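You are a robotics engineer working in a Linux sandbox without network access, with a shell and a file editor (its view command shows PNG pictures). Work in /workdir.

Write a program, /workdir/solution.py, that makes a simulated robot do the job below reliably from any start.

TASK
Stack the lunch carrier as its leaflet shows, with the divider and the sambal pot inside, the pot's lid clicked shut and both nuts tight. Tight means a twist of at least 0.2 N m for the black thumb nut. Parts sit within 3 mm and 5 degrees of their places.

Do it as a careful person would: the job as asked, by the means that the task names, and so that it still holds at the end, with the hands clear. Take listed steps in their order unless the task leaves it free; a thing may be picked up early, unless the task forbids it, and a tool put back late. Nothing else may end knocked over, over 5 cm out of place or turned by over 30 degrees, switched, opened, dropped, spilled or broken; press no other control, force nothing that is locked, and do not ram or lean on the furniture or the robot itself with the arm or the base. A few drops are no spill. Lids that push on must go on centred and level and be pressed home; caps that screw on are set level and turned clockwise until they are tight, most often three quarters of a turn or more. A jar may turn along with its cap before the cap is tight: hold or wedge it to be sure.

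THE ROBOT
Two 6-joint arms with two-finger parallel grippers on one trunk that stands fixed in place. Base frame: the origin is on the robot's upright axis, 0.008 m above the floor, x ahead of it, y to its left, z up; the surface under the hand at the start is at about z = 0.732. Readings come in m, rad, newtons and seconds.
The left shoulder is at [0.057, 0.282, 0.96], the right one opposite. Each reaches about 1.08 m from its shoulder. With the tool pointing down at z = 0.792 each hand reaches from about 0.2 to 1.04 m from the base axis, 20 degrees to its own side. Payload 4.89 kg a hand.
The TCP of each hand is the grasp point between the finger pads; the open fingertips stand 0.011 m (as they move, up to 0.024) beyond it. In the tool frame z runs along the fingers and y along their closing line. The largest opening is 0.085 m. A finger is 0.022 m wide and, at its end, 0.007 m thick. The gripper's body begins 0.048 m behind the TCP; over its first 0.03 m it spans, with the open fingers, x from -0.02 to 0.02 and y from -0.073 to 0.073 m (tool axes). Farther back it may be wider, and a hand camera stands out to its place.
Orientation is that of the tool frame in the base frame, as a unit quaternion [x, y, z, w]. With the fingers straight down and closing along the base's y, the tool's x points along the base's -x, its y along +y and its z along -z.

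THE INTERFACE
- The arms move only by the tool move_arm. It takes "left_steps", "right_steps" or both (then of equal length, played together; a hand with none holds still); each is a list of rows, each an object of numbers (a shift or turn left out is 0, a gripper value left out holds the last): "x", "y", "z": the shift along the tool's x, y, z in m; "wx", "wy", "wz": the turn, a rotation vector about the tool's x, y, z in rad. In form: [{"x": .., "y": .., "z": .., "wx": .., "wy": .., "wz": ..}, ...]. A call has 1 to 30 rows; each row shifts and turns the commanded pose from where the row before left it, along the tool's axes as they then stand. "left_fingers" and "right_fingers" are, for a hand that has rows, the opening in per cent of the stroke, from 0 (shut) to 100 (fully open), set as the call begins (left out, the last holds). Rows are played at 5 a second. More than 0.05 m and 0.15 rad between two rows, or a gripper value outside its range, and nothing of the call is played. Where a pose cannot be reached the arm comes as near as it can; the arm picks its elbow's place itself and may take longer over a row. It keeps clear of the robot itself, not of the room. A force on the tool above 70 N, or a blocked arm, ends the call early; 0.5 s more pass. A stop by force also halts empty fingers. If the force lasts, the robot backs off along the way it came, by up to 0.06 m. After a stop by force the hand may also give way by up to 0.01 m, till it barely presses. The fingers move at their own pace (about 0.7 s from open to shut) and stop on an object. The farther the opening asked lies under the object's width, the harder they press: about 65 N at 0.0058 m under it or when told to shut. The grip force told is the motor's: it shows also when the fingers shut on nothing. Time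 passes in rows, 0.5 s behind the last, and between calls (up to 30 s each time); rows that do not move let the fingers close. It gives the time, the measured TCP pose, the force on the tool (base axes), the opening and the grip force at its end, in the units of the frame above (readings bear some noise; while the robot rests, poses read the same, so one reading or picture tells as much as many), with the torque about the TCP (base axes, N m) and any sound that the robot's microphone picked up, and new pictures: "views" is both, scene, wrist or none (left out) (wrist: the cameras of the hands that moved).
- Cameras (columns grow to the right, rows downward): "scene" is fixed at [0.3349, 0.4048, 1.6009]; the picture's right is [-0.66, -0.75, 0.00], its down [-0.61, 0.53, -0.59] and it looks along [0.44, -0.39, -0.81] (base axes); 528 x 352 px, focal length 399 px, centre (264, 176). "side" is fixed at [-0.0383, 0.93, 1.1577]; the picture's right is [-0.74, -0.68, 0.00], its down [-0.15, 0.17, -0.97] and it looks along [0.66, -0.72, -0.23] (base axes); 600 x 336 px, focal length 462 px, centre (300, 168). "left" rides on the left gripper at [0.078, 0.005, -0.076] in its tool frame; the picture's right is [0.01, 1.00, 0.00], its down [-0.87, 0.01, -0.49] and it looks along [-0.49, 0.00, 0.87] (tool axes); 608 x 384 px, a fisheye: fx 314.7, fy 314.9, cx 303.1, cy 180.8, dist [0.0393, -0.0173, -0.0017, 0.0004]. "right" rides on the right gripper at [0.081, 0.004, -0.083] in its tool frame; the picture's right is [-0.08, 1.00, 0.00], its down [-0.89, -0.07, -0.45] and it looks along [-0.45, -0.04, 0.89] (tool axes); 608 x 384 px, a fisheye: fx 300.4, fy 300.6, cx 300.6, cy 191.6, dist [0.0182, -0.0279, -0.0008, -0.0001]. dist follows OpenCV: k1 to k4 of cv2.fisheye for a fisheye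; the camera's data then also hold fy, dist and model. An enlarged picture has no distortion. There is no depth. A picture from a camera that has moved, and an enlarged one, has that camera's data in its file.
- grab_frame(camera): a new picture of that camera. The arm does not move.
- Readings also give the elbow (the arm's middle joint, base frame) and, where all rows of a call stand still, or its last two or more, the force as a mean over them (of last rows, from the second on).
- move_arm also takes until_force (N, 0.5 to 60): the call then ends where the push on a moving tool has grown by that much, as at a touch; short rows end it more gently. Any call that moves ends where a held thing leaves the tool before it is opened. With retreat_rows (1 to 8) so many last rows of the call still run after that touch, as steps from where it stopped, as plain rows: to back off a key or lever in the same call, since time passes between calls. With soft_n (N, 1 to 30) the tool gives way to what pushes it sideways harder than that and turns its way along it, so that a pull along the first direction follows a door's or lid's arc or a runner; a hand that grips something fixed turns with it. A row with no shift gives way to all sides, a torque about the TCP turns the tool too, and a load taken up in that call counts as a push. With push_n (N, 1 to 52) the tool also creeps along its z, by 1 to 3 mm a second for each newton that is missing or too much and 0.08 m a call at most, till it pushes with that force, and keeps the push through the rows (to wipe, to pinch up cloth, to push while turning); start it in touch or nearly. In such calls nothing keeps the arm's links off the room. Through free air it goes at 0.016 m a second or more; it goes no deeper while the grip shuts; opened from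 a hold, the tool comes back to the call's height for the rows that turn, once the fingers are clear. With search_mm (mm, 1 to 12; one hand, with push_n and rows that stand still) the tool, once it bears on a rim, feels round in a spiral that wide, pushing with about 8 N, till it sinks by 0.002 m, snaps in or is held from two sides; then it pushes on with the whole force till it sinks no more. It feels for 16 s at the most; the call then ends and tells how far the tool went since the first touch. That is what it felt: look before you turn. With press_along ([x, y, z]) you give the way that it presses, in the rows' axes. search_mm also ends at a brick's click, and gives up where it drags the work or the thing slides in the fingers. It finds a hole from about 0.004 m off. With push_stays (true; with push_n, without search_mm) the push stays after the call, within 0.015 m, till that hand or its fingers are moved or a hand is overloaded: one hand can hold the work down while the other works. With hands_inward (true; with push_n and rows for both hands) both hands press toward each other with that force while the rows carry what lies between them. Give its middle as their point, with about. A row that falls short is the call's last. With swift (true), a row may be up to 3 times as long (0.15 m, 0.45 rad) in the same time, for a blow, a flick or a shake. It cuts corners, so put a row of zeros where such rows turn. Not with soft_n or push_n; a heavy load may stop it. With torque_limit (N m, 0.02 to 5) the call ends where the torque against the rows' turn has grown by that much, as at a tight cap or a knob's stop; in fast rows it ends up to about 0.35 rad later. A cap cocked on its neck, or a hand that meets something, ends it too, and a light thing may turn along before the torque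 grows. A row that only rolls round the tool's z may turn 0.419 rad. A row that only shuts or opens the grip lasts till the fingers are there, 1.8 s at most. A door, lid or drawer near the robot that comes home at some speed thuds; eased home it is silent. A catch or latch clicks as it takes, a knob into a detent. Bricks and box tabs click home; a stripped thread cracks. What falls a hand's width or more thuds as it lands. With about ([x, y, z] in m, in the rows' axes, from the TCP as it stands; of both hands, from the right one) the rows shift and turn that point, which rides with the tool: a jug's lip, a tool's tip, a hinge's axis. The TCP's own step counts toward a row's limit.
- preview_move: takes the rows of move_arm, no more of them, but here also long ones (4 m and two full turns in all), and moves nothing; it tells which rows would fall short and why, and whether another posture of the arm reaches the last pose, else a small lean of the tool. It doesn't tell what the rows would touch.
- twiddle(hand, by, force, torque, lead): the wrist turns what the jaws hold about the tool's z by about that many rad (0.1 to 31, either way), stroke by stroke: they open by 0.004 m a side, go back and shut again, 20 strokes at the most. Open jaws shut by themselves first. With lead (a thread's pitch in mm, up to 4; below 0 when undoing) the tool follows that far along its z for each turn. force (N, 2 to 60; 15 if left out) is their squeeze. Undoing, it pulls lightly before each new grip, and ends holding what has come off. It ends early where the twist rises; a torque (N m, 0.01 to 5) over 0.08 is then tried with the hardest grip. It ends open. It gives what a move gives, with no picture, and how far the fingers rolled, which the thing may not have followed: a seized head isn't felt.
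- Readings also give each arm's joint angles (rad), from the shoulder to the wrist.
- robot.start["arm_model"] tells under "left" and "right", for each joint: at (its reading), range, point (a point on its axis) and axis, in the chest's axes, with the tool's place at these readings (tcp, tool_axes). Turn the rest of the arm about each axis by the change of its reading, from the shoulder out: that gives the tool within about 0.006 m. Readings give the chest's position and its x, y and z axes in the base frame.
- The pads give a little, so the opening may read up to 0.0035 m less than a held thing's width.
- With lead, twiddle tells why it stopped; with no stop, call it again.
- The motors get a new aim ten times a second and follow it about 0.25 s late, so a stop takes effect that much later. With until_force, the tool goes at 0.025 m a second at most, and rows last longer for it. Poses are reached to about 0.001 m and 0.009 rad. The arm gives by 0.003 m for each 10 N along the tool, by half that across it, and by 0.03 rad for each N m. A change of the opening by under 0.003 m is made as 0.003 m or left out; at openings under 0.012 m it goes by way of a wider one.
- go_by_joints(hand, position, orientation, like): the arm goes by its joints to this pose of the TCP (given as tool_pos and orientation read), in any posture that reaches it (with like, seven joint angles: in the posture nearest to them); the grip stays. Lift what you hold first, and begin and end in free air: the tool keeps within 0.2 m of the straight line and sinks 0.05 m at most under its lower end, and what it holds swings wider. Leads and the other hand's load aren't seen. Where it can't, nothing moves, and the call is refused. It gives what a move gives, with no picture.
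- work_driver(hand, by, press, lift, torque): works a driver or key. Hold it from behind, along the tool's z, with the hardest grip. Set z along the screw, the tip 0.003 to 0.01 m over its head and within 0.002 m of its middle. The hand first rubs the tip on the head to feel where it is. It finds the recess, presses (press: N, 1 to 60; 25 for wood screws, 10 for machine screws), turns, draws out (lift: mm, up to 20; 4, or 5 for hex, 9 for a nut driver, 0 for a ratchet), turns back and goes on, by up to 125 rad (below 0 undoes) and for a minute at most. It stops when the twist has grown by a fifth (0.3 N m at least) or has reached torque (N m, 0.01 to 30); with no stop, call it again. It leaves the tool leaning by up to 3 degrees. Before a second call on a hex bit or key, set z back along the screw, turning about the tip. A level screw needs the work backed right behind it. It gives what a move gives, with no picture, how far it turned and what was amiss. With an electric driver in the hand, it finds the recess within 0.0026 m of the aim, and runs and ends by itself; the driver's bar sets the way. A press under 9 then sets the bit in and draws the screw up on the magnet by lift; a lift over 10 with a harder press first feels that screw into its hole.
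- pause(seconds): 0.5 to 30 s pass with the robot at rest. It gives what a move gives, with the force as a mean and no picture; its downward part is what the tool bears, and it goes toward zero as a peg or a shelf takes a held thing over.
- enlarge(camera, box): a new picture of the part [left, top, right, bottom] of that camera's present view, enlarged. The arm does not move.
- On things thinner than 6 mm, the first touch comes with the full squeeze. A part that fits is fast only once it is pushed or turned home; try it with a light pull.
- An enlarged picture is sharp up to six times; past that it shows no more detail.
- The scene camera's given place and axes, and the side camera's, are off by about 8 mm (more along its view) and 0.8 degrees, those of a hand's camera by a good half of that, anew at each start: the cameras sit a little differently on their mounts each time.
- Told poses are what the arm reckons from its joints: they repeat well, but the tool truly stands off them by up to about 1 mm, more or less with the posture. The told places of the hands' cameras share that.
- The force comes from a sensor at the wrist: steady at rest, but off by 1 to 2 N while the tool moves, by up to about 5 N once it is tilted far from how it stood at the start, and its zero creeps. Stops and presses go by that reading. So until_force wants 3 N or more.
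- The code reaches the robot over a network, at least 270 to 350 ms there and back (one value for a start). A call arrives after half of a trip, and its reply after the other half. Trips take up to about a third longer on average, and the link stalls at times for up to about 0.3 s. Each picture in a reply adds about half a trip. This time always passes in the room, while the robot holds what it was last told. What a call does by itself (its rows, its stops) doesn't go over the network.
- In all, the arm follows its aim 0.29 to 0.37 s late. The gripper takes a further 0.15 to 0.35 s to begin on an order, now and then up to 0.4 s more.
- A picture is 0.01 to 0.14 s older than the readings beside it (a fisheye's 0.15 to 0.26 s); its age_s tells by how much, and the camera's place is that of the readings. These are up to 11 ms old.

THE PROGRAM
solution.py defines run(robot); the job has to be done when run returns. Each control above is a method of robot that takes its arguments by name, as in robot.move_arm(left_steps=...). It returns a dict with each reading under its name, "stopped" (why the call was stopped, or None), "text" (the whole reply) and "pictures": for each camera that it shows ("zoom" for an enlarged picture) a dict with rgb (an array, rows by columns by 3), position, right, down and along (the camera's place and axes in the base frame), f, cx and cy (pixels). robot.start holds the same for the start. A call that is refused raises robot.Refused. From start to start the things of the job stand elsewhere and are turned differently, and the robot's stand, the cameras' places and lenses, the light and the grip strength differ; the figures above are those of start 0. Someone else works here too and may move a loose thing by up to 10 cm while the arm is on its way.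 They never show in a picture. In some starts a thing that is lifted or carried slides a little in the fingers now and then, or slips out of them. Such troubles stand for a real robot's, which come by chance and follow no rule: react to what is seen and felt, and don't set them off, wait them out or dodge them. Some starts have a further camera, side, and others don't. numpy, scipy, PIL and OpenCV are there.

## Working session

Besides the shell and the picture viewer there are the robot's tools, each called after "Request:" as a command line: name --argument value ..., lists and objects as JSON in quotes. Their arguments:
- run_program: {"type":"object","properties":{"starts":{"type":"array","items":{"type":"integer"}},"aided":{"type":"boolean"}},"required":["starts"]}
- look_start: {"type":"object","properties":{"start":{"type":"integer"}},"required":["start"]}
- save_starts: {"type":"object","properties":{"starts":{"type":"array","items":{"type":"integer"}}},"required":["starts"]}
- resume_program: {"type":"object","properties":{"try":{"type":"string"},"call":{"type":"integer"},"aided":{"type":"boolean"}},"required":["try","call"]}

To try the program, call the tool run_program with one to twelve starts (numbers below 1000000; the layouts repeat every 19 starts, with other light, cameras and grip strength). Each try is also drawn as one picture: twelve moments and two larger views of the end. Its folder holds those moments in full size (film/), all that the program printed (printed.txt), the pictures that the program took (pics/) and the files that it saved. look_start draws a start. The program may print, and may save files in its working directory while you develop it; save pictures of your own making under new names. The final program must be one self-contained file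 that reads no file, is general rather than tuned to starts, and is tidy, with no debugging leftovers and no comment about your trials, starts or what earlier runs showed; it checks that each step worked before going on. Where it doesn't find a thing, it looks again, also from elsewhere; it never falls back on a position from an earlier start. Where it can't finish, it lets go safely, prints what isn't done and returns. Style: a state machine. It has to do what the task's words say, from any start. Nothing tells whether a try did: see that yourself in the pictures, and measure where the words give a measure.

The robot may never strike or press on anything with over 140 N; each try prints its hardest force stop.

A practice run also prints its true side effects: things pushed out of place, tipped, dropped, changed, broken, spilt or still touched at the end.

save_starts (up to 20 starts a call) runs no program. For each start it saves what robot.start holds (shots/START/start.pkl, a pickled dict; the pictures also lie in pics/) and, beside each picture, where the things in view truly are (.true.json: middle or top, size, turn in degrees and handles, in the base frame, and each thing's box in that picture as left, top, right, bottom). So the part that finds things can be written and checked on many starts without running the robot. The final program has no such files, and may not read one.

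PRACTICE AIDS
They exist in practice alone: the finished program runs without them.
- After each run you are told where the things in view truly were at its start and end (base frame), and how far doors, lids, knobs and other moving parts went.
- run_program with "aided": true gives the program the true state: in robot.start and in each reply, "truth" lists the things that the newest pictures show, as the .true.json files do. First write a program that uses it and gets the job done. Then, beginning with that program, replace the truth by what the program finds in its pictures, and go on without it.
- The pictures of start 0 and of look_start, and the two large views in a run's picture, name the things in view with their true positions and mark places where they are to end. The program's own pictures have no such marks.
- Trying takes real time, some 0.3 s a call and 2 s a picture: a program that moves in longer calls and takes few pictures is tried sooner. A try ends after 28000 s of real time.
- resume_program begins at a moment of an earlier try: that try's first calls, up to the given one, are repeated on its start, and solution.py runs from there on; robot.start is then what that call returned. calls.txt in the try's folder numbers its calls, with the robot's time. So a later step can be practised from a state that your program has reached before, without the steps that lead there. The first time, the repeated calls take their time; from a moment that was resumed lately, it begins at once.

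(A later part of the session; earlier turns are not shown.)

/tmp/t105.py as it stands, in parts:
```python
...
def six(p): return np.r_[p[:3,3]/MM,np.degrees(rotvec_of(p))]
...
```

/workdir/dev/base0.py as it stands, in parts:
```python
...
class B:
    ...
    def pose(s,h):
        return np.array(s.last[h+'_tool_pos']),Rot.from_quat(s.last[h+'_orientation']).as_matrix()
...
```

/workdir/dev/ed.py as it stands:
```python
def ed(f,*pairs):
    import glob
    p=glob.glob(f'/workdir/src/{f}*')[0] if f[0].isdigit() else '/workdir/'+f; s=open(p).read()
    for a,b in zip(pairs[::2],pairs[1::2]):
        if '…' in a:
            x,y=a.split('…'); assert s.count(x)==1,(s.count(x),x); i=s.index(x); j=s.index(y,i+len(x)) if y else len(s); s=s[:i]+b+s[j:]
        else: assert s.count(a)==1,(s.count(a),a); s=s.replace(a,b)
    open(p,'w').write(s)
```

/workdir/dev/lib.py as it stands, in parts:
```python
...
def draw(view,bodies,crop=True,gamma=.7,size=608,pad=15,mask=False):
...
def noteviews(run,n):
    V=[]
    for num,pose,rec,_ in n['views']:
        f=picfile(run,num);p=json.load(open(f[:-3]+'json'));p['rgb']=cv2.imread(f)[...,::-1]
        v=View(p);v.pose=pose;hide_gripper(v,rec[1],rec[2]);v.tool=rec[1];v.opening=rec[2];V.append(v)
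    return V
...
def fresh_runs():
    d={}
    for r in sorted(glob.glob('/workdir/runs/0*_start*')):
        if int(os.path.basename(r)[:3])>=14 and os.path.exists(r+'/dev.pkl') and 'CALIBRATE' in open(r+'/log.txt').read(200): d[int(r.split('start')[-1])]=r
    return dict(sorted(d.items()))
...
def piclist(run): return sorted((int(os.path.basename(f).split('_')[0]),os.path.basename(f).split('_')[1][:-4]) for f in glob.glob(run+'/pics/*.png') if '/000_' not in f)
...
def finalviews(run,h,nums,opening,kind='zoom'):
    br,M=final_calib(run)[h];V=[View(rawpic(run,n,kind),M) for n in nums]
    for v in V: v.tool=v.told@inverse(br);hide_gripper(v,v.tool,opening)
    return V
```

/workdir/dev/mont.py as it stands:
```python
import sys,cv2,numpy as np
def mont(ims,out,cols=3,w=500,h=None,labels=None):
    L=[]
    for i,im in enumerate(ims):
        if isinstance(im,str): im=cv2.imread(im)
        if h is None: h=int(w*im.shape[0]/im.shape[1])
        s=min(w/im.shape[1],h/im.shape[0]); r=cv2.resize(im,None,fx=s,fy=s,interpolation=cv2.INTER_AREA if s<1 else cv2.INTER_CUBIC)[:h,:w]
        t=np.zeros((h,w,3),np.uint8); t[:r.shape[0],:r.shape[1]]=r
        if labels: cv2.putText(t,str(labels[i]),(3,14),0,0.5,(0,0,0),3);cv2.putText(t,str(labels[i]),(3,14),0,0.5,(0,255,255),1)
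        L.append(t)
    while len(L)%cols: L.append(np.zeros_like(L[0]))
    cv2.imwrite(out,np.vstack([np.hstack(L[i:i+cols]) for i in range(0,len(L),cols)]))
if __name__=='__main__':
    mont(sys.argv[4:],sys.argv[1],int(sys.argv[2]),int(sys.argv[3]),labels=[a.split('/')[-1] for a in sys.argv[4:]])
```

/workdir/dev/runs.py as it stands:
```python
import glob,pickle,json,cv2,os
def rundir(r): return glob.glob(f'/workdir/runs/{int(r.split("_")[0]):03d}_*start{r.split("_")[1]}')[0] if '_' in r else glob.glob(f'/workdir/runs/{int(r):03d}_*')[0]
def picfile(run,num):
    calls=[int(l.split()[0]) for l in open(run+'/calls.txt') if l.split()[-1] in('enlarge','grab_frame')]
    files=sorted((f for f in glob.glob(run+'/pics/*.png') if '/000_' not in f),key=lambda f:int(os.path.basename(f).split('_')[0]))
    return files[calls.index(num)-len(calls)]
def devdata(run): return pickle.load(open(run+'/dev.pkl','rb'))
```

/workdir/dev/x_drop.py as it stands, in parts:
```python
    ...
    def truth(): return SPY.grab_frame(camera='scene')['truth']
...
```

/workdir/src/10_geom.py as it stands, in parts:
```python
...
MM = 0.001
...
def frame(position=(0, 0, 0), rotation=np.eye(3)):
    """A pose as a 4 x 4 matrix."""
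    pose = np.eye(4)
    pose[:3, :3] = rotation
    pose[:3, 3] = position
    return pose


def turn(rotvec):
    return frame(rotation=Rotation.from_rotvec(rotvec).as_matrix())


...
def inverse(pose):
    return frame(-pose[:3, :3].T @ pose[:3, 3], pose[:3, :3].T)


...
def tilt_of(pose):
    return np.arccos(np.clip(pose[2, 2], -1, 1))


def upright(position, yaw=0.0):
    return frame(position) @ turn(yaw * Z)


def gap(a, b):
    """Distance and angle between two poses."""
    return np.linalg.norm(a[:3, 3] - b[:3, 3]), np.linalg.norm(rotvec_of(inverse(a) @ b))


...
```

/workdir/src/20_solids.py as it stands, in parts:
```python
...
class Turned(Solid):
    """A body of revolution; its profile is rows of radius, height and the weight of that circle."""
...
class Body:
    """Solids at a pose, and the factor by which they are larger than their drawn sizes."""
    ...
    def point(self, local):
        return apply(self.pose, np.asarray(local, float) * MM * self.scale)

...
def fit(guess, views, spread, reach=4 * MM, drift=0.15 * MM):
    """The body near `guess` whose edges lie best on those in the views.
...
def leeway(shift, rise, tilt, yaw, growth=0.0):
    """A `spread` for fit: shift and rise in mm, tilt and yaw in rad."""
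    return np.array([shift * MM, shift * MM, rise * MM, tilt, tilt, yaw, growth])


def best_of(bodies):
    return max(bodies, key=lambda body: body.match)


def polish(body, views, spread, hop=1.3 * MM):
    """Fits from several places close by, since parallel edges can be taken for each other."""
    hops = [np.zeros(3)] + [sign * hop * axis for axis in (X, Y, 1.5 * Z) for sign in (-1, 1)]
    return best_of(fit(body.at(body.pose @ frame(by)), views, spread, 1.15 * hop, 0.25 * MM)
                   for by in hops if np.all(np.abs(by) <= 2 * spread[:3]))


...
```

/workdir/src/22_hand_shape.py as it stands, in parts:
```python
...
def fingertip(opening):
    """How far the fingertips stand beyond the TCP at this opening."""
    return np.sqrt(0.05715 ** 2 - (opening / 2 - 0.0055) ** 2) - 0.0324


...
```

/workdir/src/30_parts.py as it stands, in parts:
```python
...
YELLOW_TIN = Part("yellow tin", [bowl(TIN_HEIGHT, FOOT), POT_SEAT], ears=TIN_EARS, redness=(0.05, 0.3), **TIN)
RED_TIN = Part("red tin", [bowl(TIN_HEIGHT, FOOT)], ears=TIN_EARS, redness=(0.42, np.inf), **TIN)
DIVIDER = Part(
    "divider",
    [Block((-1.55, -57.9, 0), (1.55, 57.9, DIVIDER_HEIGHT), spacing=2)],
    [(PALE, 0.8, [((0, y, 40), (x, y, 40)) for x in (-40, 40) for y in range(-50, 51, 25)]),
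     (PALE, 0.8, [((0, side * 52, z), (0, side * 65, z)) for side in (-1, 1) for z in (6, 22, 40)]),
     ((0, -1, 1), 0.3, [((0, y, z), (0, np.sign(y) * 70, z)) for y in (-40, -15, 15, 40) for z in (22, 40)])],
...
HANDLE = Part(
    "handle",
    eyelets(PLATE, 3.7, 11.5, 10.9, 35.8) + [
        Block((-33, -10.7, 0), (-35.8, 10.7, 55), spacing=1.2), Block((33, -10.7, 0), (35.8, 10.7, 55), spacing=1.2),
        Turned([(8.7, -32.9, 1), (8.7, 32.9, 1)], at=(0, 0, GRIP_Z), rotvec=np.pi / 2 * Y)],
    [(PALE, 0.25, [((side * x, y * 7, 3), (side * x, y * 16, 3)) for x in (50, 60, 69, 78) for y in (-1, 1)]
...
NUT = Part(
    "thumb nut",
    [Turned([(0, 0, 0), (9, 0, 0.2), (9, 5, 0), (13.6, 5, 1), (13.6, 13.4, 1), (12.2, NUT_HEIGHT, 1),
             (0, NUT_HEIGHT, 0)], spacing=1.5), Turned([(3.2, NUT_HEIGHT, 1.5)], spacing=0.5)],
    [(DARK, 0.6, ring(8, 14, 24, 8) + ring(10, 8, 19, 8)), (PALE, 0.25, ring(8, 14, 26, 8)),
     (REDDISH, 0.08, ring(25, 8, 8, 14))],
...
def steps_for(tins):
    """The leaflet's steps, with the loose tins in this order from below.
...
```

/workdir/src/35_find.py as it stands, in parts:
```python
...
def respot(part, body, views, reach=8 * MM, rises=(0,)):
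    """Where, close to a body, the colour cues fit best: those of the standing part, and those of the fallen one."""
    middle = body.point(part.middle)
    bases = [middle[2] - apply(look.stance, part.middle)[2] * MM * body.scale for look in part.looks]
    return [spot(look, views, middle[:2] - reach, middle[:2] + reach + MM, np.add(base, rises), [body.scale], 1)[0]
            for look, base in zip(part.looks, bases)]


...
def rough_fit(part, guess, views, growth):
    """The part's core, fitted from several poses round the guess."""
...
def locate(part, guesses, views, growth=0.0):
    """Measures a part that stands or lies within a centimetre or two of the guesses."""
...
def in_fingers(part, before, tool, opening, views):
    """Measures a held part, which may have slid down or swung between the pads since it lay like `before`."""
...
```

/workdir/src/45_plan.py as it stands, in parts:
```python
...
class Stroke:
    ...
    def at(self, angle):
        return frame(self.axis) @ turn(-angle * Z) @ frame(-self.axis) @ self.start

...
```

```bash
cd /workdir && . dev/env; cat > dev/t_slide.py <<'E'
"""in-hand fit: recovery rate from made-up slides"""
from lib import *
import time
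S=steps_for([YELLOW_TIN,RED_TIN]);rng=np.random.default_rng(0);R={};t0=time.time()
for k,r in list(fresh_runs().items())[int(sys.argv[1]):int(sys.argv[2])]:
    N=devdata(r)['notes']
    for i,n in enumerate(N[:-1]):
        part=S[n['step']].part if n['step']<len(S) else None
        if n['tag']!='load' or N[i+1]['tag']!='host' or part is DIVIDER or n['step']==8: continue
        V=noteviews(r,n);tool=V[0].tool;true=Body(part.solids,n['pose'],n['scale'])
        pads=tool@frame((fingertip(V[0].opening)-part.depth*MM*true.scale)*Z)
        for _ in range(2):
            big=1 if part.ears or part.oblong else .5
            x,z,w,spin=rng.uniform(-1,1,4)*[8*big,5*big,.15,.2];z+=4*big
            if part.redness: m=turn(w*Y)@frame(z*MM*Z)@turn(rng.uniform(-.08,.08)*X)
            else: m=turn(w*Y)@frame(np.array([x,0,z])*MM)@turn(spin*X*(part is HANDLE))
            before=true.at(pads@inverse(m)@inverse(pads)@true.pose@turn(spin*Z*bool(part.ears)))
            t=time.time();h=in_fingers(part,before,tool,V[0].opening,V);t=time.time()-t
            e=np.linalg.norm(h.position-true.position)/MM+(60*gap(h.pose,true.pose)[1] if not part.is_round else 20*tilt_of(inverse(true.pose)@h.pose))
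            R.setdefault(part.name,[]).append((e,h.match,n['match'],t))
            if e>2.5 and len(sys.argv)>3: print(k,i,part.name,np.round([x,z,w,spin],2),round(e,1),round(h.match,2),round(n['match'],2))
for k,v in R.items():
    v=np.array(v);print(f'{k:11} n {len(v)} bad {np.sum(v[:,0]>2.5)} bad-but-accepted {np.sum((v[:,0]>2.5)&(v[:,1]>.45))} median e {np.median(v[:,0]):.2f} t {v[:,3].mean():.1f}')
E
time python dev/t_slide.py 20 30
```

```text
yellow tin  n 18 bad 7 bad-but-accepted 7 median e 0.57 t 0.3
sambal pot  n 18 bad 0 bad-but-accepted 0 median e 0.13 t 0.2
orange lid  n 18 bad 0 bad-but-accepted 0 median e 0.16 t 0.2
red tin     n 18 bad 12 bad-but-accepted 11 median e 6.91 t 0.2
green lid   n 18 bad 11 bad-but-accepted 0 median e 10.44 t 0.2
handle      n 18 bad 10 bad-but-accepted 3 median e 3.33 t 0.2
thumb nut   n 18 bad 0 bad-but-accepted 0 median e 0.31 t 0.1
real	0m28.451s
user	0m28.119s
sys	0m0.112s
```

```bash
cd /workdir && . dev/env; python - <<'E'
from ed import ed
ed('35','def in_fingers(…def flat_in_pads','''def in_fingers(part, before, tool, opening, views):
    """Measures a held part, which may have slid, swung or turned between the pads since it lay like `before`."""
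    if part is DIVIDER:
        return fit(before, views, np.array([0.4 * MM, 0, 0, 0, 0, 0, 0]), 1.2 * MM)
    pads = tool @ frame((fingertip(opening) - part.depth * MM * before.scale) * Z)
    slides = [frame(np.array([x, 0, z]) * MM) for x in (-6, 0, 6) for z in (-5, 0, 5, 10)]
    slides += [turn(by * axis) for by in (-0.24, -0.12, 0.12, 0.24) for axis in (X, Y)]
    slid, spread = before, leeway(3, 3, 0.06, 0.04)
    for _ in range(2):
        slid = best_of(fit(slid.at(pads @ slide @ inverse(pads) @ slid.pose), views, spread) for slide in slides)
        if part.ears:
            slid = best_of(fit(slid.at(slid.pose @ turn(by * Z)), views, spread) for by in np.linspace(-0.3, 0.3, 13))
    slid = polish(slid, views, leeway(1.5, 1.5, 0.03, 0.02))
    steady = fit(before, views, leeway(0.5, 0.3, 0.008, 0.005), 1.5 * MM)
    return slid if slid.match > steady.match + 0.04 and slid.evidence > steady.evidence else steady


''')
E
time python dev/t_slide.py 20 30 v
```

```text
43 60 green lid [ 7.1   0.27  0.11 -0.18] 29.3 0.36 0.68
50 82 handle [ 4.62  5.07 -0.09 -0.15] 3.3 0.77 0.74
50 82 handle [ 0.1   7.16 -0.08 -0.17] 3.3 0.77 0.74
yellow tin  n 18 bad 0 bad-but-accepted 0 median e 0.22 t 1.6
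sambal pot  n 18 bad 0 bad-but-accepted 0 median e 0.15 t 0.6
orange lid  n 18 bad 0 bad-but-accepted 0 median e 0.15 t 0.5
red tin     n 18 bad 0 bad-but-accepted 0 median e 0.35 t 1.2
green lid   n 18 bad 1 bad-but-accepted 0 median e 0.22 t 1.2
handle      n 18 bad 2 bad-but-accepted 2 median e 0.20 t 0.8
thumb nut   n 18 bad 0 bad-but-accepted 0 median e 0.21 t 0.4
real	1m56.385s
user	1m56.167s
sys	0m0.146s
```

```bash
cd /workdir && . dev/env; cat > /tmp/t0.py <<'E'
from lib import *
S=steps_for([YELLOW_TIN,RED_TIN]);c=0
for k,r in list(fresh_runs().items())[8:]:
    if os.path.basename(r)[:3] in('019','020','021'): continue
    N=devdata(r)['notes']
    for i,n in enumerate(N[:-1]):
        part=S[n['step']].part if n['step']<len(S) else None
        if n['tag']!='load' or N[i+1]['tag']!='host' or part is DIVIDER: continue
        V=noteviews(r,n);tool=V[0].tool;true=Body(part.solids,n['pose'],n['scale'])
        h=in_fingers(part,true,tool,V[0].opening,V);c+=1
        e=np.linalg.norm(h.position-true.position)/MM+(60*gap(h.pose,true.pose)[1] if not part.is_round else 20*tilt_of(inverse(true.pose)@h.pose))
        if e>.8: print(k,i,part.name,round(e,1),round(h.match,2),round(n['match'],2),six(inverse(true.pose)@h.pose).round(1))
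print(c)
E
time python /tmp/t0.py; python /tmp/t105.py | grep -v free
```

```text
279
carrier 0.660156417097933 0.9248584617040342 [747.24 -45.95 740.78  -0.     0.    53.14]
tin 0.768472922943692 [664.87 283.95 749.95  -0.    -0.    29.33]
near 0.795412103271963 [664.67 284.24 750.3   -0.    -0.    29.28]
load [  -0.46   57.12   57.67   -0.28 -179.92   -0.16]
220 load 0.8275559854297208 [-0.75  2.73 -1.43  1.75  0.15 -0.72] world [663.57 285.57 793.76   1.32   0.51  29.09]
stack 0.6097362841629244 [747.21 -46.26 739.82  -0.     0.    52.79]
225 load 0.7481832697410234 [-0.66  0.47  1.49  0.32  0.41 -6.93] world [ 797.2  -150.75  915.76    0.14    0.45   45.69]
228 load 0.7692718147857182 [-0.03  0.01 -0.   -0.03  0.07  0.01] world [746.23 -46.49 884.27   0.34   0.7   45.71]
host 0.6858773218054438 [747.47 -45.7  740.78  -0.     0.    52.85]
stack 0.6124197889293379 [747.32 -46.33 740.27  -0.     0.    52.79]
237 load 0.7463096336527666 [ 0.09 -0.01  0.01  0.01 -0.09  0.01] world [ 797.89 -150.37  915.9    -0.1     0.12   46.98]
240 load 0.7537545728483771 [-0.05 -0.04 -0.01 -0.06  0.06 -0.01] world [747.37 -46.75 884.08  -0.19   0.17  46.99]
host 0.6873791771085933 [747.47 -45.69 741.01  -0.     0.    52.87]
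real	4m5.933s
user	4m4.847s
sys	0m0.256s
```

```bash
cd /workdir && . dev/env; grep -n "slid.evidence" src/35_find.py; cat runs/025_start111/printed.txt; python - <<'E'
from lib import *
L=piclist('runs/025_start111');print(' '.join(f'{n}{k[0]}' for n,k in L if n>330))
E
```

```text
199:    return slid if slid.match > steady.match + 0.04 and slid.evidence > steady.evidence else steady
pick: the sambal pot has been moved
lift: the right arm was stopped in row 7 (right hand): the held thing left the tool; the commanded pose is now the measured one
find_part: the thumb nut isn't where it was seen
find_part: the thumb nut isn't where it was seen
find_part: the thumb nut isn't where it was seen
find_part: the thumb nut isn't where it was seen
find_part: the thumb nut isn't where it was seen
find_part: the thumb nut isn't where it was seen
find_part: the thumb nut isn't where it was seen
find_part: the thumb nut isn't where it was seen
find_part: the thumb nut isn't where it was seen
find_part: the thumb nut isn't where it was seen
find_part: the thumb nut isn't where it was seen
find_part: the thumb nut isn't where it was seen
not done: fit the thumb nut, start the thumb nut, tighten the thumb nut, tighten the thumb nut
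332z 334z 335z 338z 344z 346z 350z 352z 354z 360z 362z 365r 367r 369r 371r 374z 376z 378z 380z 383z 385z 387z 389z 391z 393z 395z 397z 401z 403z 405r 407r 409r 411r 414z 416z 418z 421z 423z 425z 427z 429z 431z 433z 436z 438z 441z 443z 445r 447r 449r 451r 455z 457z 459z 461z 463z 465z 467z 469z 472z 474z 477z 479z 481r 483r 485r 487r 490z 492z 494z 497z 499z 501z 503z 505z 508z 510z 512r 515r 517r 519r 522z 524z 526z 528z 530z 532z 534z 536z 539z 541z 543z 545z 548z 550z 552r 554r 556r 558r 561z 563z 566z 568z 570z 572z 574z 576z 579z 581z 583r 585r 587r 589r 593z 595z 597z 599z 601z 603z 605z 607z 610z 612z 615r 617r 619r 621r 624z 626z 628z 630z 632z 634z 636z 638z 641z 644z 646r 648r 650r 652r 655z 657z 659z 661z 663z 665z 667z 669z 671z 674z 676z 678z 681z 683z 685r 687r 689r 691r 694z 696z 698z 700z 703z 705z 707z 709z 712z 714z 716r 718r 720r 722r 725z 727z 729z 731z 734z 736z 738z 740z 743z 745z 747r 749r 751r 753r 756z 758z 760z 762z 764z 766z 769z 771z
```

```bash
cd /workdir && . dev/env; P=runs/025_start111/pics; python dev/mont.py /tmp/v/a.png 5 320 $P/{350,352,354}_zoom.png $P/{365,367}_right.png $P/{374,376,378,380,383,385,387,389,391,393}_zoom.png
```

```text
(no output)
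```

View /tmp/v/a.png

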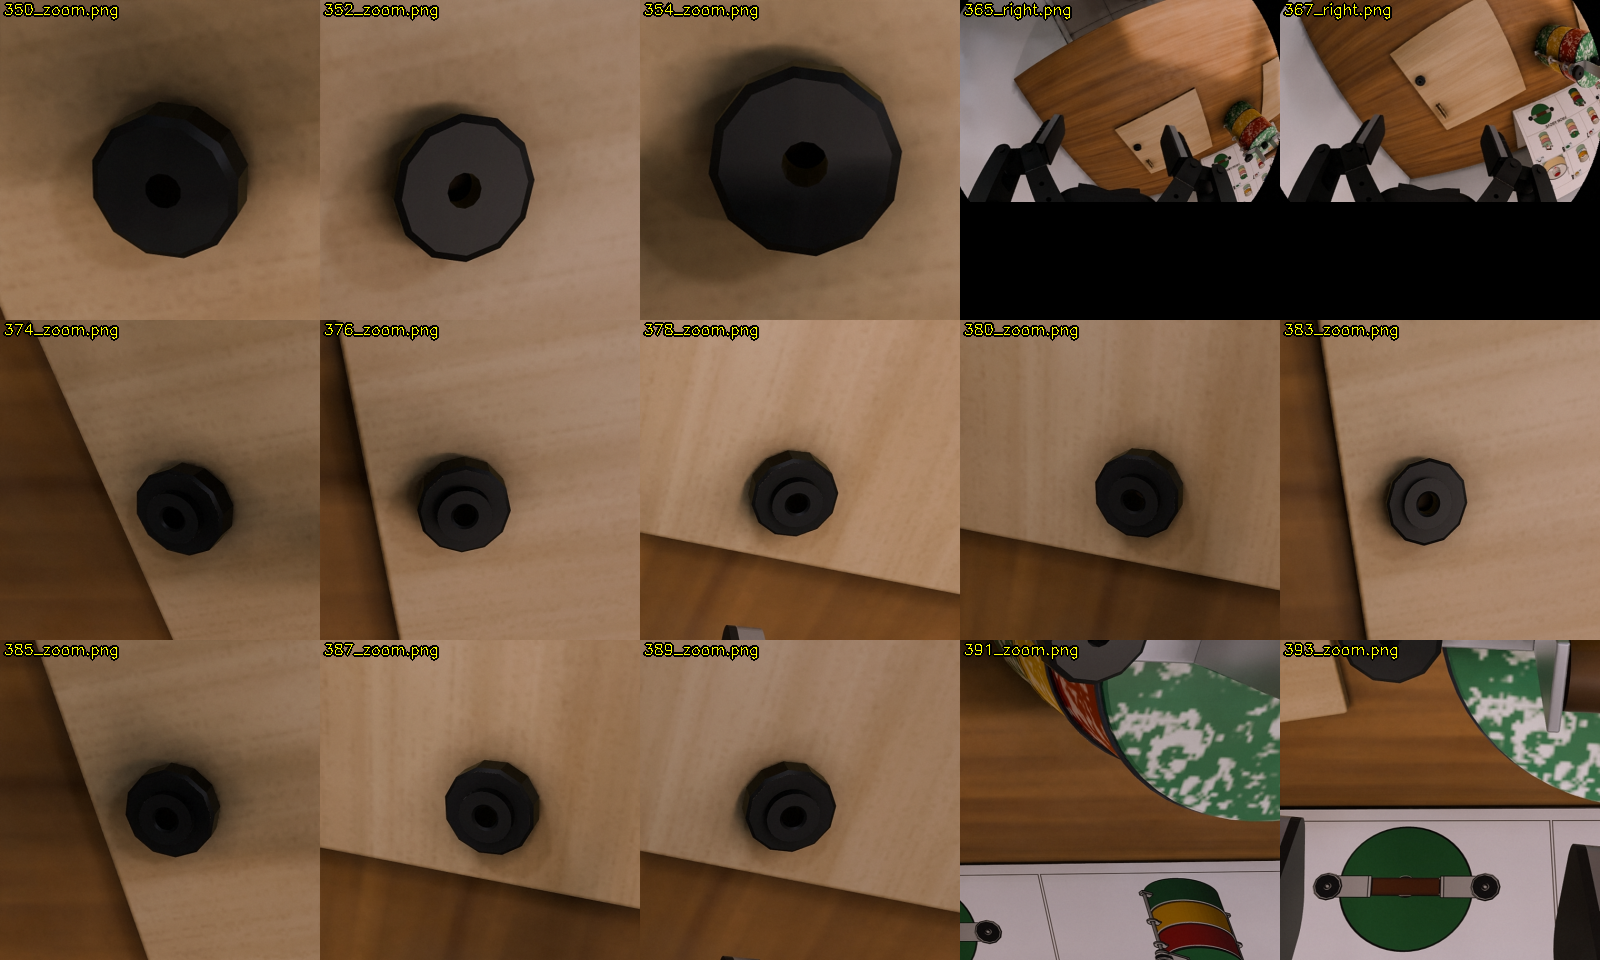

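```bash
cd /workdir && . dev/env; cat > /tmp/t111.py <<'E'
from lib import *
np.set_printoptions(precision=2,suppress=True,linewidth=150)
run='runs/025_start111'
T=json.load(open('dev/truth.json'))['16'];s=T['green tin']['size'][2]/.184;print(s,T['nut1'],T['nut0'])
ims=[]
for nums,p in (([350,352],T['nut1']['centre'][:2]),([374,376],(.771,-.32)),([374,376,378,380],(.771,-.32)),([383,385,387,389],(.771,-.32)),([414,416,418,421],(.771,-.32))):
    V=finalviews(run,'right',nums,.042)
    g=Body(NUT.solids,upright((*p,.756)),s)
    G=respot(NUT,g,V,.02,np.arange(-3,4)*8*MM)
    b=locate(NUT,G,V);like=best_of(respot(NUT,b,V)).match
    print(nums,'match %.2f like %.2f'%(b.match,like),b.point(NUT.middle)/MM,np.degrees(tilt_of(b.pose)))
    mid=b.point(NUT.middle)
    for t in (0,np.pi):
        c=polish(rough_fit(NUT,b.at(frame(mid)@turn(t*X)@frame(-NUT.middle*MM*s)),V,0),V,leeway(2,2,.05,.03));print('   ',t,'%.2f %.0f'%(c.match,c.evidence),c.point(NUT.middle)/MM,np.degrees(tilt_of(c.pose)))
    if len(nums)==4 and len(ims)<8: ims+=[draw(v,[c],size=400,gamma=.45) for v in V]
cv2.imwrite('/tmp/v/a.png',np.vstack([np.hstack(ims[:4]),np.hstack(ims[4:8])]))
E
python /tmp/t111.py; sed -n '/^class View/,/^class Level/p' src/10_geom.py; sed -n '/^class Turned/,/^class Block/p' src/20_solids.py
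```

```text
0.9945652173913043 {'centre': [0.612, -0.263, 0.754], 'size': [0.028, 0.028, 0.015], 'yaw': 32.0, 'tilt': 0, 'foot_top_z': [0.746, 0.761]} {'centre': [0.729, -0.311, 0.764], 'size': [0.028, 0.028, 0.015], 'yaw': -108.0, 'tilt': 0, 'foot_top_z': [0.756, 0.771]}
[350, 352] match 0.00 like 0.00 [ 592.   -283.    739.46] 0.0
    0 0.00 0 [ 592.   -283.    739.46] 0.0
    3.141592653589793 0.00 0 [ 592.   -283.    739.46] 180.0
[374, 376] match 0.46 like 0.95 [ 770.21 -318.77  760.58] 1.2074182697257333e-06
    0 0.46 190 [ 770.08 -318.72  760.83] 0.905119548830953
    3.141592653589793 0.69 146 [ 770.25 -318.82  763.66] 179.52243265370387
[374, 376, 378, 380] match 0.46 like 0.95 [ 770.47 -318.76  760.63] 0.0
    0 0.47 382 [ 770.43 -318.72  760.7 ] 0.40487245665665766
    3.141592653589793 0.71 302 [ 770.55 -318.85  763.48] 179.79826034599182
[383, 385, 387, 389] match 0.48 like 0.95 [ 770.61 -318.89  760.47] 1.4787793334710982e-06
    0 0.48 393 [ 770.64 -318.8   760.53] 1.6736020246054157
    3.141592653589793 0.72 302 [ 770.69 -318.99  763.21] 179.80731459018384
[414, 416, 418, 421] match 0.47 like 0.95 [ 770.58 -318.79  760.54] 0.0
    0 0.48 391 [ 770.54 -318.73  760.7 ] 0.5596468604672442
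    3.141592653589793 0.72 306 [ 770.66 -318.86  763.41] 179.75533048707302
class View:
    """A picture with its camera. `mount` is the measured error of the camera's told place."""

    def __init__(self, picture, mount=np.eye(4)):
        self.rgb = np.ascontiguousarray(picture["rgb"])
        axes = np.column_stack([picture["right"], picture["down"], picture["along"]])
        self.told = frame(picture["position"], Rotation.from_matrix(axes).as_matrix())
        self.pose = self.told @ mount
        self.focal = np.array([picture["f"], picture.get("fy", picture["f"])])
        self.dist = picture["dist"] if picture.get("model") == "fisheye" else None
        self.centre = np.array([picture["cx"], picture["cy"]]) - (0.0 if self.dist is None else 0.5)
        self.size = np.array(self.rgb.shape[1::-1])
        self.free = np.ones(self.rgb.shape[:2], np.uint8)
        self.screens = []
        self._lab = None
        self.number = picture.get("number")  #DEV

    @property
    def eye(self):
        return self.pose[:3, 3]

    @property
    def lab(self):
        if self._lab is None:
            smooth = cv2.GaussianBlur(self.rgb.astype(np.float32) / 255, (0, 0), 0.7)
            self._lab = cv2.cvtColor(smooth, cv2.COLOR_RGB2Lab)
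        return self._lab

    def _bend(self, angle):
        return 1 + sum(k * angle ** (2 * i + 2) for i, k in enumerate(self.dist))

    def project(self, points, pose=None):
        local = apply(inverse(self.pose if pose is None else pose), points)
        if self.dist is None:
            return self.centre + self.focal * local[..., :2] / np.maximum(local[..., 2:], 1e-3)
        radius = np.maximum(np.linalg.norm(local[..., :2], axis=-1, keepdims=True), 1e-9)
        angle = np.minimum(np.arctan2(radius, local[..., 2:]), 1.45)
        return self.centre + self.focal * local[..., :2] / radius * angle * self._bend(angle)

    def local_rays(self, pixels):
        flat = (np.asarray(pixels, float) - self.centre) / self.focal
        radius = np.maximum(np.linalg.norm(flat, axis=-1, keepdims=True), 1e-9)
        angle = np.arctan(radius)
        if self.dist is not None:
            for _ in range(8):
                angle = np.minimum(radius / self._bend(angle), 1.45)
        return np.concatenate([flat / radius * np.sin(angle), np.cos(angle)], axis=-1)

    def shows(self, pixels, margin=3):
        inside = np.all((pixels >= margin) & (pixels <= self.size - 1 - margin), axis=-1)
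        whole = np.clip(np.rint(pixels), 0, self.size - 1).astype(int)
        return inside & (self.free[whole[..., 1], whole[..., 0]] > 0)

    def sample(self, pixels, image=None):
        """Colours (Lab, unless another image is given) at an array of pixels."""
        image = self.lab if image is None else image
        grid = np.asarray(pixels, np.float32).reshape(-1, pixels.shape[-2], 2)
        values = cv2.remap(image, grid, None, cv2.INTER_LINEAR, borderMode=cv2.BORDER_REPLICATE)
        return values.reshape(pixels.shape[:-1] + image.shape[2:])

    def hide(self, corners):
        """Marks as unusable what lies behind the convex body with these corners."""
        pixels = np.clip(self.project(corners), -20000, 20000).astype(np.int32)
        cv2.fillConvexPoly(self.free, cv2.convexHull(pixels), 0)

class Turned(Solid):
    """A body of revolution; its profile is rows of radius, height and the weight of that circle."""

    def __init__(self, profile, flank=1.0, **placing):
        super().__init__(**placing)
        self.profile, self.flank = np.array(profile, float), flank
        self.circles = [self.circle(*row) for row in self.profile if row[0] > 0]

    def circle(self, radius, z, weight):
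        count = max(12, 4 * round(np.pi * radius / 2 / self.spacing))
        angle = (np.arange(count) + 0.5) * 2 * np.pi / count
        cos, sin, one = np.cos(angle), np.sin(angle), np.ones(count)
        return np.column_stack([radius * cos, radius * sin, z * one, -sin, cos, 0 * one, weight * one])

    def own_edges(self, eye):
        rows = list(self.circles)
        away, bearing = np.hypot(eye[0], eye[1]), np.arctan2(eye[1], eye[0])
        for (r0, z0, _), (r1, z1, _) in zip(self.profile, self.profile[1:]):
            if r0 == r1 and z1 - z0 > 4 and away > 1.3 * r0:
                for angle in bearing + np.array([-1, 1]) * np.arccos(r0 / away):
                    foot = [r0 * np.cos(angle), r0 * np.sin(angle)]
                    rows.append(self.line(foot + [z0], foot + [z1], self.flank))
        return rows

    def own_covers(self, points, rays):
        hit = np.zeros(len(points), bool)
        for (r0, z0, _), (r1, z1, _) in zip(self.profile, self.profile[1:]):
            if z0 == z1:
                way = (z0 - points[:, 2]) / (rays[:, 2] + 1e-12)
                radius = np.linalg.norm(points[:, :2] + way[:, None] * rays[:, :2], axis=1)
                hit |= (way > 0.2) & ((radius - r0) * (radius - r1) <= 0)
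                continue
            slope = (r1 - r0) / (z1 - z0)
            here, growth = r0 + slope * (points[:, 2] - z0), slope * rays[:, 2]
            a = np.sum(rays[:, :2] ** 2, axis=1) - growth ** 2 + 1e-12
            b = np.sum(rays[:, :2] * points[:, :2], axis=1) - here * growth
            root = b ** 2 - a * (np.sum(points[:, :2] ** 2, axis=1) - here ** 2)
            for sign in (-1, 1):
                way = (sign * np.sqrt(np.abs(root)) - b) / a
                z = points[:, 2] + way * rays[:, 2]
                hit |= (root > 0) & (way > 0.2) & ((z - z0) * (z - z1) <= 0)
        return hit

    def own_corners(self):
        radius, heights = self.profile[:, 0].max(), self.profile[:, 1]
        return np.vstack([circle_of(z * Z, radius, 16) for z in (heights.min(), heights.max())])

    def own_cloud(self):
        outline = self.profile[:, :2]
        rings = [np.linspace(a, b, 2 + int(np.linalg.norm(b - a) / 8))[1:] for a, b in zip(outline, outline[1:])]
        return np.vstack([circle_of(z * Z, radius, 6 + int(radius)) for radius, z in np.vstack([outline[:1]] + rings)])


class Block(Solid):
```

View /tmp/v/a.png

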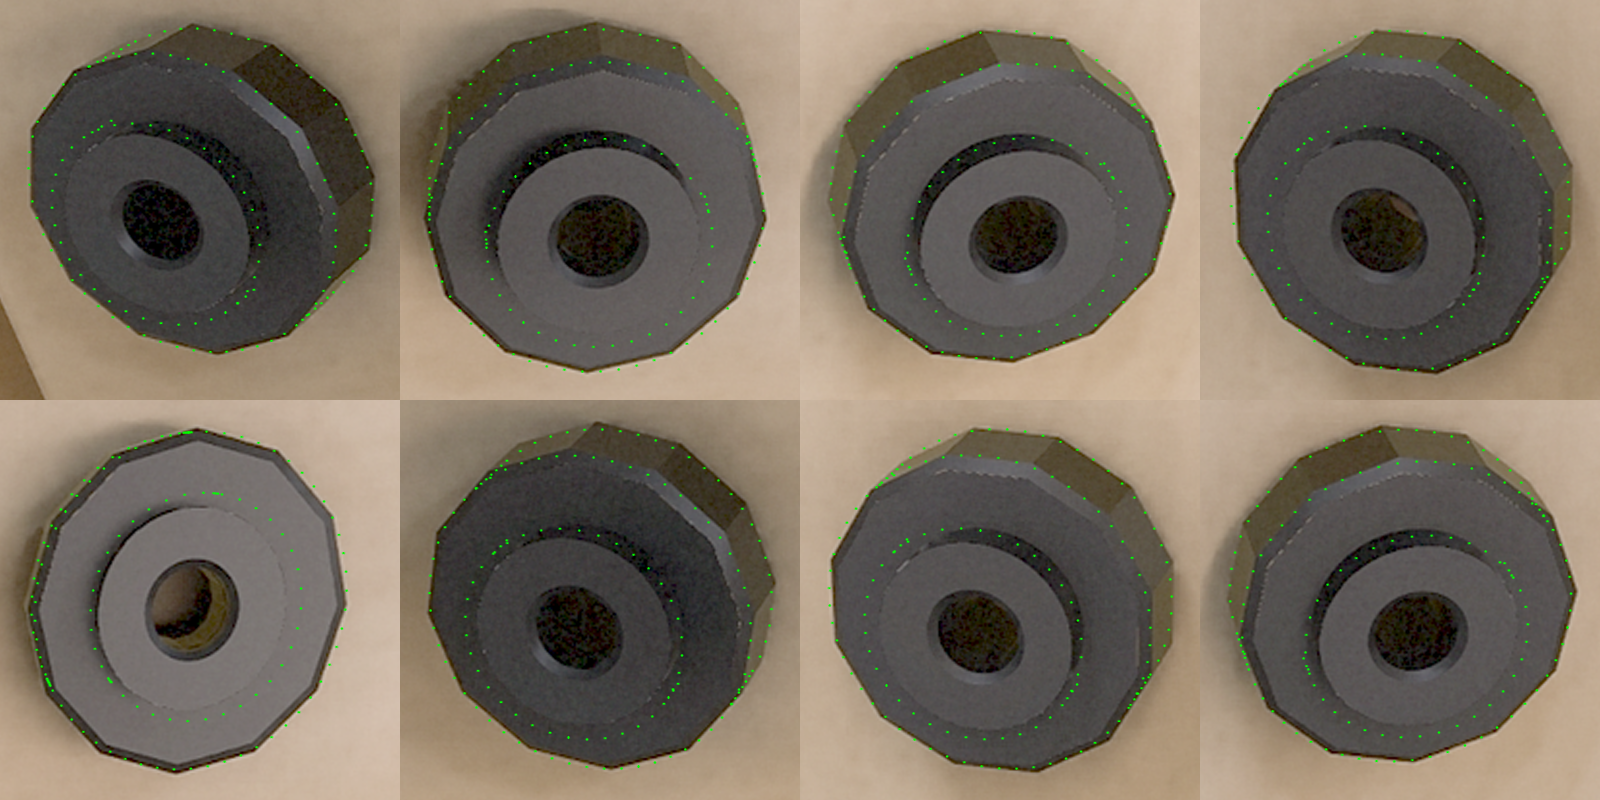

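```bash
cd /workdir && . dev/env; cat src/45_plan.py | sed -n '1,175p'; cat dev/x_fall.py
```

```text
# ---------------------------------------------------------------- planning ways, views and grips

SLACK = 7.0         # mm by which the fingers open wider than what they let go
APPROACH = 0.045    # the straight last part of the way to a grip


def clearance(blocks, poses, cloud, least=20.0):
    """The least distance (mm, up to `least`) between a cloud of points and the hand's boxes at any of these poses."""
    corners = np.vstack([block.corners() for block in blocks])
    low, high = corners.min(axis=0), corners.max(axis=0)
    for pose in poses:
        local = apply(inverse(pose), cloud) / MM
        local = local[np.all((local > low - least) & (local < high + least), axis=1)]
        least = min(block.distances(local).min(initial=least) for block in blocks)
    return least


def route(hand, goal, cloud):
    """Waypoints to a goal: straight where that is free, else up, across and down."""
    def above(pose, z):
        heights = [height for height in (pose[2, 3] + 0.06, z) if pose[2, 3] < height <= z]
        return [pose] + [hand.drawn_in(at_height(pose, height)) for height in heights]

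    blocks = hand.blocks()
    for z in np.arange(min(hand.pose[2, 3], goal[2, 3], 1.1), 1.12, 0.012):
        up, down = above(hand.pose, z), above(goal, z)
        if clearance(blocks, between(up[-1], down[-1], 0.015), cloud) > 13:
            break
    corners = [side[-1:] * (len(side) > 1) for side in (up, down)]
    return up[1:] + corners[0] + corners[1] + down[::-1]


def viewpoints(hand, marks, facing, cloud, distance):
    """Two poses, turned like `facing` and well apart, from which the camera sees most of the marks."""
    middle, blocks, options = marks.mean(axis=0), hand.blocks(), []
    for ahead in (0.35, 0.2, 0.5, 0.05, 0.65):
        for aside in (-0.28, 0.28, 0, -0.52, 0.52, -0.72, 0.72):
            sight = hand.bracket[:3, 3] + distance * unit([-np.tan(ahead), np.tan(aside), 1])
            pose = hand.kept_in(shifted(facing, middle - apply(facing, sight)), middle - 0.04 * hand.side * Y)
            while clearance(blocks, between(pose, shifted(pose, 0.1 * Z), 0.03), cloud) < 18:
                pose = hand.drawn_in(shifted(pose, 0.01 * Z))
            view = hand.view_from(pose)
            seen = view.shows(view.project(marks), 12)
            if hand.load is not None:
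                seen &= ~hand.load.at(pose @ hand.load.pose).covers(marks, view.eye)
            worth = seen.mean() - 0.1 * abs(ahead - 0.35) - 0.3 * max(abs(aside) - 0.28, 0)
            options.append((worth - 0.5 * np.linalg.norm(view.eye - middle), unit(view.eye - middle), pose))
    pair = max(((a, b) for a in options for b in options),
               key=lambda pair: pair[0][0] + pair[1][0] + 1.5 * min(np.linalg.norm(pair[0][1] - pair[1][1]), 0.45))
    return sorted((option[2] for option in pair), key=lambda pose: gap(pose, hand.pose)[0])


def crowding(room):
    """The cost of working with so many millimetres of room."""
    return np.inf if room < 1 else (max(10 - room, 0) / 6) ** 2


def best_seat(hand, step, carrier, in_hand, cloud):
    """The cost and the yaw of the handiest way to set down a part that lies in the hand like this."""
    blocks = hand.blocks((step.part.width * carrier.scale + SLACK) * MM)
    seat = step.seat + 0.5 * step.proud * Z
    best = np.inf, 0.0
    for yaw in np.radians(np.arange(0, 360, 10 if step.part.is_round else 180)):
        tool = upright(carrier.point(seat), yaw_of(carrier.pose) + yaw) @ inverse(in_hand)
        over = shifted(tool, (ROD_TOP + 10 - seat[2]) * MM * carrier.scale * Z)
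        cost = 0.06 * hand_yaw(tool) ** 2 + (0 if hand.reaches(over) else 1 + 50 * gap(over, hand.drawn_in(over))[0])
        if cost < best[0] and hand.reaches(tool):
            best = min(best, (cost + crowding(clearance(blocks, between(tool, over, 0.02), cloud)), yaw))
    return best


def grip_pose(part, body, middle, yaw, lean):
    """The tool's pose for a grip; with a lean, the lower corners of the pads go no deeper than without."""
    depth = (part.depth * body.scale - 9 * abs(np.sin(lean))) / np.cos(lean) * MM
    beyond = fingertip(part.width * MM * body.scale)
    return body.pose @ hand_pose(np.multiply(middle, MM * body.scale), yaw, lean) @ frame((depth - beyond) * Z)


def grips(part, body):
    """The ways to take a part: a cost, the tool's pose, and a label shared by those that set it down alike."""
    lying = body.at(body.pose @ inverse(part.stance_at(body.scale)))
    for index, (middle, yaw, cost) in enumerate(part.holds):
        for lean in (0, 0.15, 0.3, 0.45, 0.53, 0.6, -0.3):
            tool = grip_pose(part, lying, middle, yaw, lean)
            awkward = 0.8 * abs(lean) + 0.06 * hand_yaw(tool) ** 2 + 3 * tool[2, 1] ** 2
            yield cost + awkward, tool, (0 if part.is_round else index, lean)


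def access_cost(hand, blocks, tool, table, cloud):
    """The cost of bringing the hand's boxes to this pose along the tool's axis, clear of the table and the cloud."""
    before, wrist = tool @ frame(-APPROACH * Z), hand.spine(tool)[-3:]
    corners = np.vstack([block.corners() for block in blocks]) * MM
    if (not all(hand.reaches(pose) for pose in (tool, before, shifted(tool, APPROACH * Z)))
            or np.any(apply(tool, corners)[:, 2] < table + np.clip(-0.45 * corners[:, 2], -9 * MM, 15 * MM))
            or wrist[:, 2].min() < table + 0.08 or np.linalg.norm(cloud[:, None] - wrist, axis=2).min() < 0.06):
        return np.inf
    return 20 * hand.overhang(before, tool[:3, 3]) + crowding(clearance(blocks, between(tool, before, 0.02), cloud))


def best_grip(hand, part, body, table, cloud, seat_cost=lambda in_hand: 0.0):
    """The cost and the tool's pose of the grip that leaves most room, both here and where the part is to go."""
    blocks = hand.blocks((part.width * body.scale + part.gape) * MM)
    best, seat_costs = (np.inf, None), {}
    for cost, tool, label in sorted(grips(part, body), key=lambda grip: grip[0]):
        cost += 20 * hand.overhang(hand_pose(tool[:3, 3]), body.position)
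        if cost < best[0]:
            cost += access_cost(hand, blocks, tool, table, cloud)
        if cost < best[0] and label not in seat_costs:
            seat_costs[label] = seat_cost(inverse(tool) @ body.pose)
        if cost < best[0] and cost + seat_costs[label] < best[0]:
            best = cost + seat_costs[label], tool
    return best


def foot_of(body):
    """The point under a body's middle at the height of its lowest corner."""
    corners = body.corners()
    return np.r_[corners.mean(axis=0)[:2], corners[:, 2].min()]


def best_relay(giver, taker, part, body, places, table, cloud, seat_cost):
    """How one hand sets a part down for the other: the cost, the tool's pose for the grip, and the part's new pose."""
    blocks = giver.blocks((part.width * body.scale + SLACK) * MM)
    cost, grip = best_grip(giver, part, body, table, cloud)
    best = np.inf, None, None
    for way in (place - foot_of(body) for place in places if cost < np.inf):
        rest = shifted(body.pose, way)
        total = (cost + access_cost(giver, blocks, shifted(grip, way), table, cloud)
                 + best_grip(taker, part, body.at(rest), table, cloud, seat_cost)[0])
        if total < best[0]:
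            best = total, grip, rest
    return best


def best_righting(hand, part, body, places, table, cloud):
    """How to turn a fallen part up by a right angle, in that the hand leans from one side over to the other.

    Gives the cost, the tool's pose for the grip, and the part's pose when it is set down at one of the places."""
    blocks = hand.blocks((part.width * body.scale + part.gape) * MM)
    depth = part.depth * body.scale * MM
    upside_down = tilt_of(body.pose) > 2.2
    bearing = np.arctan2(body.pose[1, 2], body.pose[0, 2])
    yaws = bearing + np.arange(0, 6.2, np.pi / 6 if tilt_of(body.pose) > 3 else np.pi)
    best = np.inf, None, None
    for yaw, lean in product(yaws, np.arange(-1.05, 0.71, 0.175)):
        middle = body.point(part.holds[0][0])
        middle[2] = max(middle[2], foot_of(body)[2] + depth * np.cos(lean) + (9 * abs(np.sin(lean)) + 2) * MM)
        tool = hand_pose(middle, yaw, lean) @ frame((depth - fingertip(part.width * body.scale * MM)) * Z)
        in_hand = inverse(tool) @ body.pose
        needed = np.arctan2(-in_hand[0, 2], -in_hand[2, 2])
        needed -= upside_down * np.copysign(np.pi / 2, needed)
        last = round(float(np.clip(needed, -1.0, 0.62)), 2)
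        cost = 0.06 * hand_yaw(tool) ** 2 + 0.3 * (lean ** 2 + last ** 2) + 15 * (needed - last) ** 2
        if abs(needed - last) > 0.45 or cost >= best[0]:
            continue
        cost += access_cost(hand, blocks, tool, table, cloud)
        for place, turned in product(places, np.arange(-1.8, 1.9, 0.6)):
            if cost + 0.06 * turned ** 2 < best[0]:
                rest = hand_pose((0, 0, 0), turned, last) @ in_hand
                rest = shifted(rest, place - foot_of(body.at(rest)))
                total = cost + 0.06 * turned ** 2 + access_cost(hand, blocks, rest @ inverse(in_hand), table, cloud)
                if total < best[0]:
                    best = total, tool, rest
    return best


def best_drag(hand, body, table, cloud):
    """The tool's pose with shut fingers on top of a body, and the way that leads the body into the open."""
    points, home = body.cloud()[::3], unit([0.52, 0.15 * hand.side, body.position[2]] - body.position)

    def room(way):
        return min(nearness(points + way, cloud), 0.04)


FELL = set(); _pick = Job.pick; _grips = grips; RNG = None
def forced_pick(job):
    global grips, RNG
    RNG = RNG or np.random.default_rng(int(SPY.start['left_tool_pos'][0] * 1e5) + SEED)
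    k, part, sc, h = len(job.scene.done), job.step.part, job.scene, job.hand
    if k in FELL or k not in WHICH: return _pick(job)
    if part.is_round: grips = lambda p, b: ((c + 3 * (l[1] != 0.45), t, l) for c, t, l in _grips(p, b))
    try: _pick(job)
    finally: grips = _grips
    FELL.add(k); cloud = sc.cloud()
    if part.is_round:
        flip = part is not POT and (k == 8 or part is ORANGE_LID)
        lean = np.arctan2(-h.load.pose[0, 2], -h.load.pose[2, 2]) - (1.88 if flip else 1.57)
        opts = [hand_pose((x, sc.carrier.position[1] + y, sc.table + (0.062 if flip else 0.04)), yaw, lean) for x in (0.46, 0.52) for y in (0.1, 0, -0.1, -0.2) for yaw in (-0.7, -0.35, 0, 0.35, 0.7)]
        c, P = min(((access_cost(h, h.blocks(0.08), P, sc.table, cloud) + RNG.uniform(0, .3), P) for P in opts), key=lambda o: o[0])
        if c == np.inf: log('NOFALL'); return State.INSPECT
    else:
        for _ in range(300):
            at = sc.carrier.position + (RNG.uniform(-.22, .1), RNG.uniform(-.25, .1), 0)
            if at[0] > 0.47 and np.linalg.norm(cloud[:, :2] - at[:2], axis=1).min() > (0.05 if part is DIVIDER else 0.09):
                P = h.drawn_in(hand_pose(at + 0.11 * Z, RNG.uniform(-1.5, 1.5)) @ turn(RNG.choice([-1, 1]) * 0.5 * X))
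                if clearance(h.blocks(), [P], cloud) > 15: break
    job.travel(h, h.drawn_in(shifted(P, 0.05 * Z)), rest=0); h.move(P)
    h.play([{}] * 6, h.opening + 0.014); h.load = None
    h.move(h.drawn_in(shifted(P, 0.06 * Z)), rest=0)
    log('FELL', part.name, [(t['centre'], t['tilt']) for t in SPY.grab_frame(camera='scene').get('truth', []) if part.name.split()[-1] in t['name']])
    job.setbacks[k] += 1
    return State.SEARCH
Job.pick = forced_pick
```

```bash
cd /workdir && . dev/env; cat > /tmp/tn.py <<'E'
from lib import *
np.set_printoptions(precision=3,suppress=True,linewidth=150)
run='runs/025_start111';s=.9946
inv=[(finalviews(run,'right',n,.042),frame((.7706,-.3189,.7635))@turn(np.pi*X)@frame(-NUT.middle*MM*s),s) for n in ([374,376,378,380],[383,385,387,389])]
up=[]
for k,r in list(fresh_runs().items())[20:34]:
    for n in devdata(r)['notes']:
        if n['tag']=='part' and n['step']==7 and n['match']>.6 and tilt_of(n['pose'])<.1: up.append((noteviews(r,n),n['pose'],n['scale']));break
def shape(boss=8,z1=5,ch=1.3,r1=12.2,mouth=3.9):
    return [Turned([(0,.7,0),(3.2,.7,2),(mouth,0,1),(boss,0,.6),(boss,z1,.3),(r1,z1,.6),(13.6,z1+ch,1),(13.6,13.4,1),(12.2,15,1),(0,15,0)],spacing=1.5),Turned([(3.2,15,1.5)],spacing=.5)]
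def sc(S): return [np.mean([fit(Body(S,p,s),V,leeway(1,1,0,0),1.5*MM).match for V,p,s in D]) for D in (inv,up)]
print('old',np.array(sc(NUT.solids)))
for k,vals in dict(boss=(7.6,7.8,8,8.2),z1=(3.5,4,4.5,5,5.5),ch=(.5,1,1.5),r1=(11.9,12.2,12.5),mouth=(3.7,3.9,4.1)).items():
    for v in vals: print(k,v,np.array(sc(shape(**{k:v}))))
E
python /tmp/tn.py
```

```text
old [0.704 0.839]
boss 7.6 [0.483 0.802]
boss 7.8 [0.522 0.802]
boss 8 [0.528 0.802]
boss 8.2 [0.497 0.802]
z1 3.5 [0.604 0.841]
z1 4 [0.607 0.833]
z1 4.5 [0.577 0.816]
z1 5 [0.528 0.802]
z1 5.5 [0.489 0.795]
ch 0.5 [0.605 0.827]
ch 1 [0.561 0.81 ]
ch 1.5 [0.507 0.798]
r1 11.9 [0.514 0.802]
r1 12.2 [0.528 0.802]
r1 12.5 [0.566 0.802]
mouth 3.7 [0.504 0.802]
mouth 3.9 [0.528 0.802]
mouth 4.1 [0.537 0.802]
```

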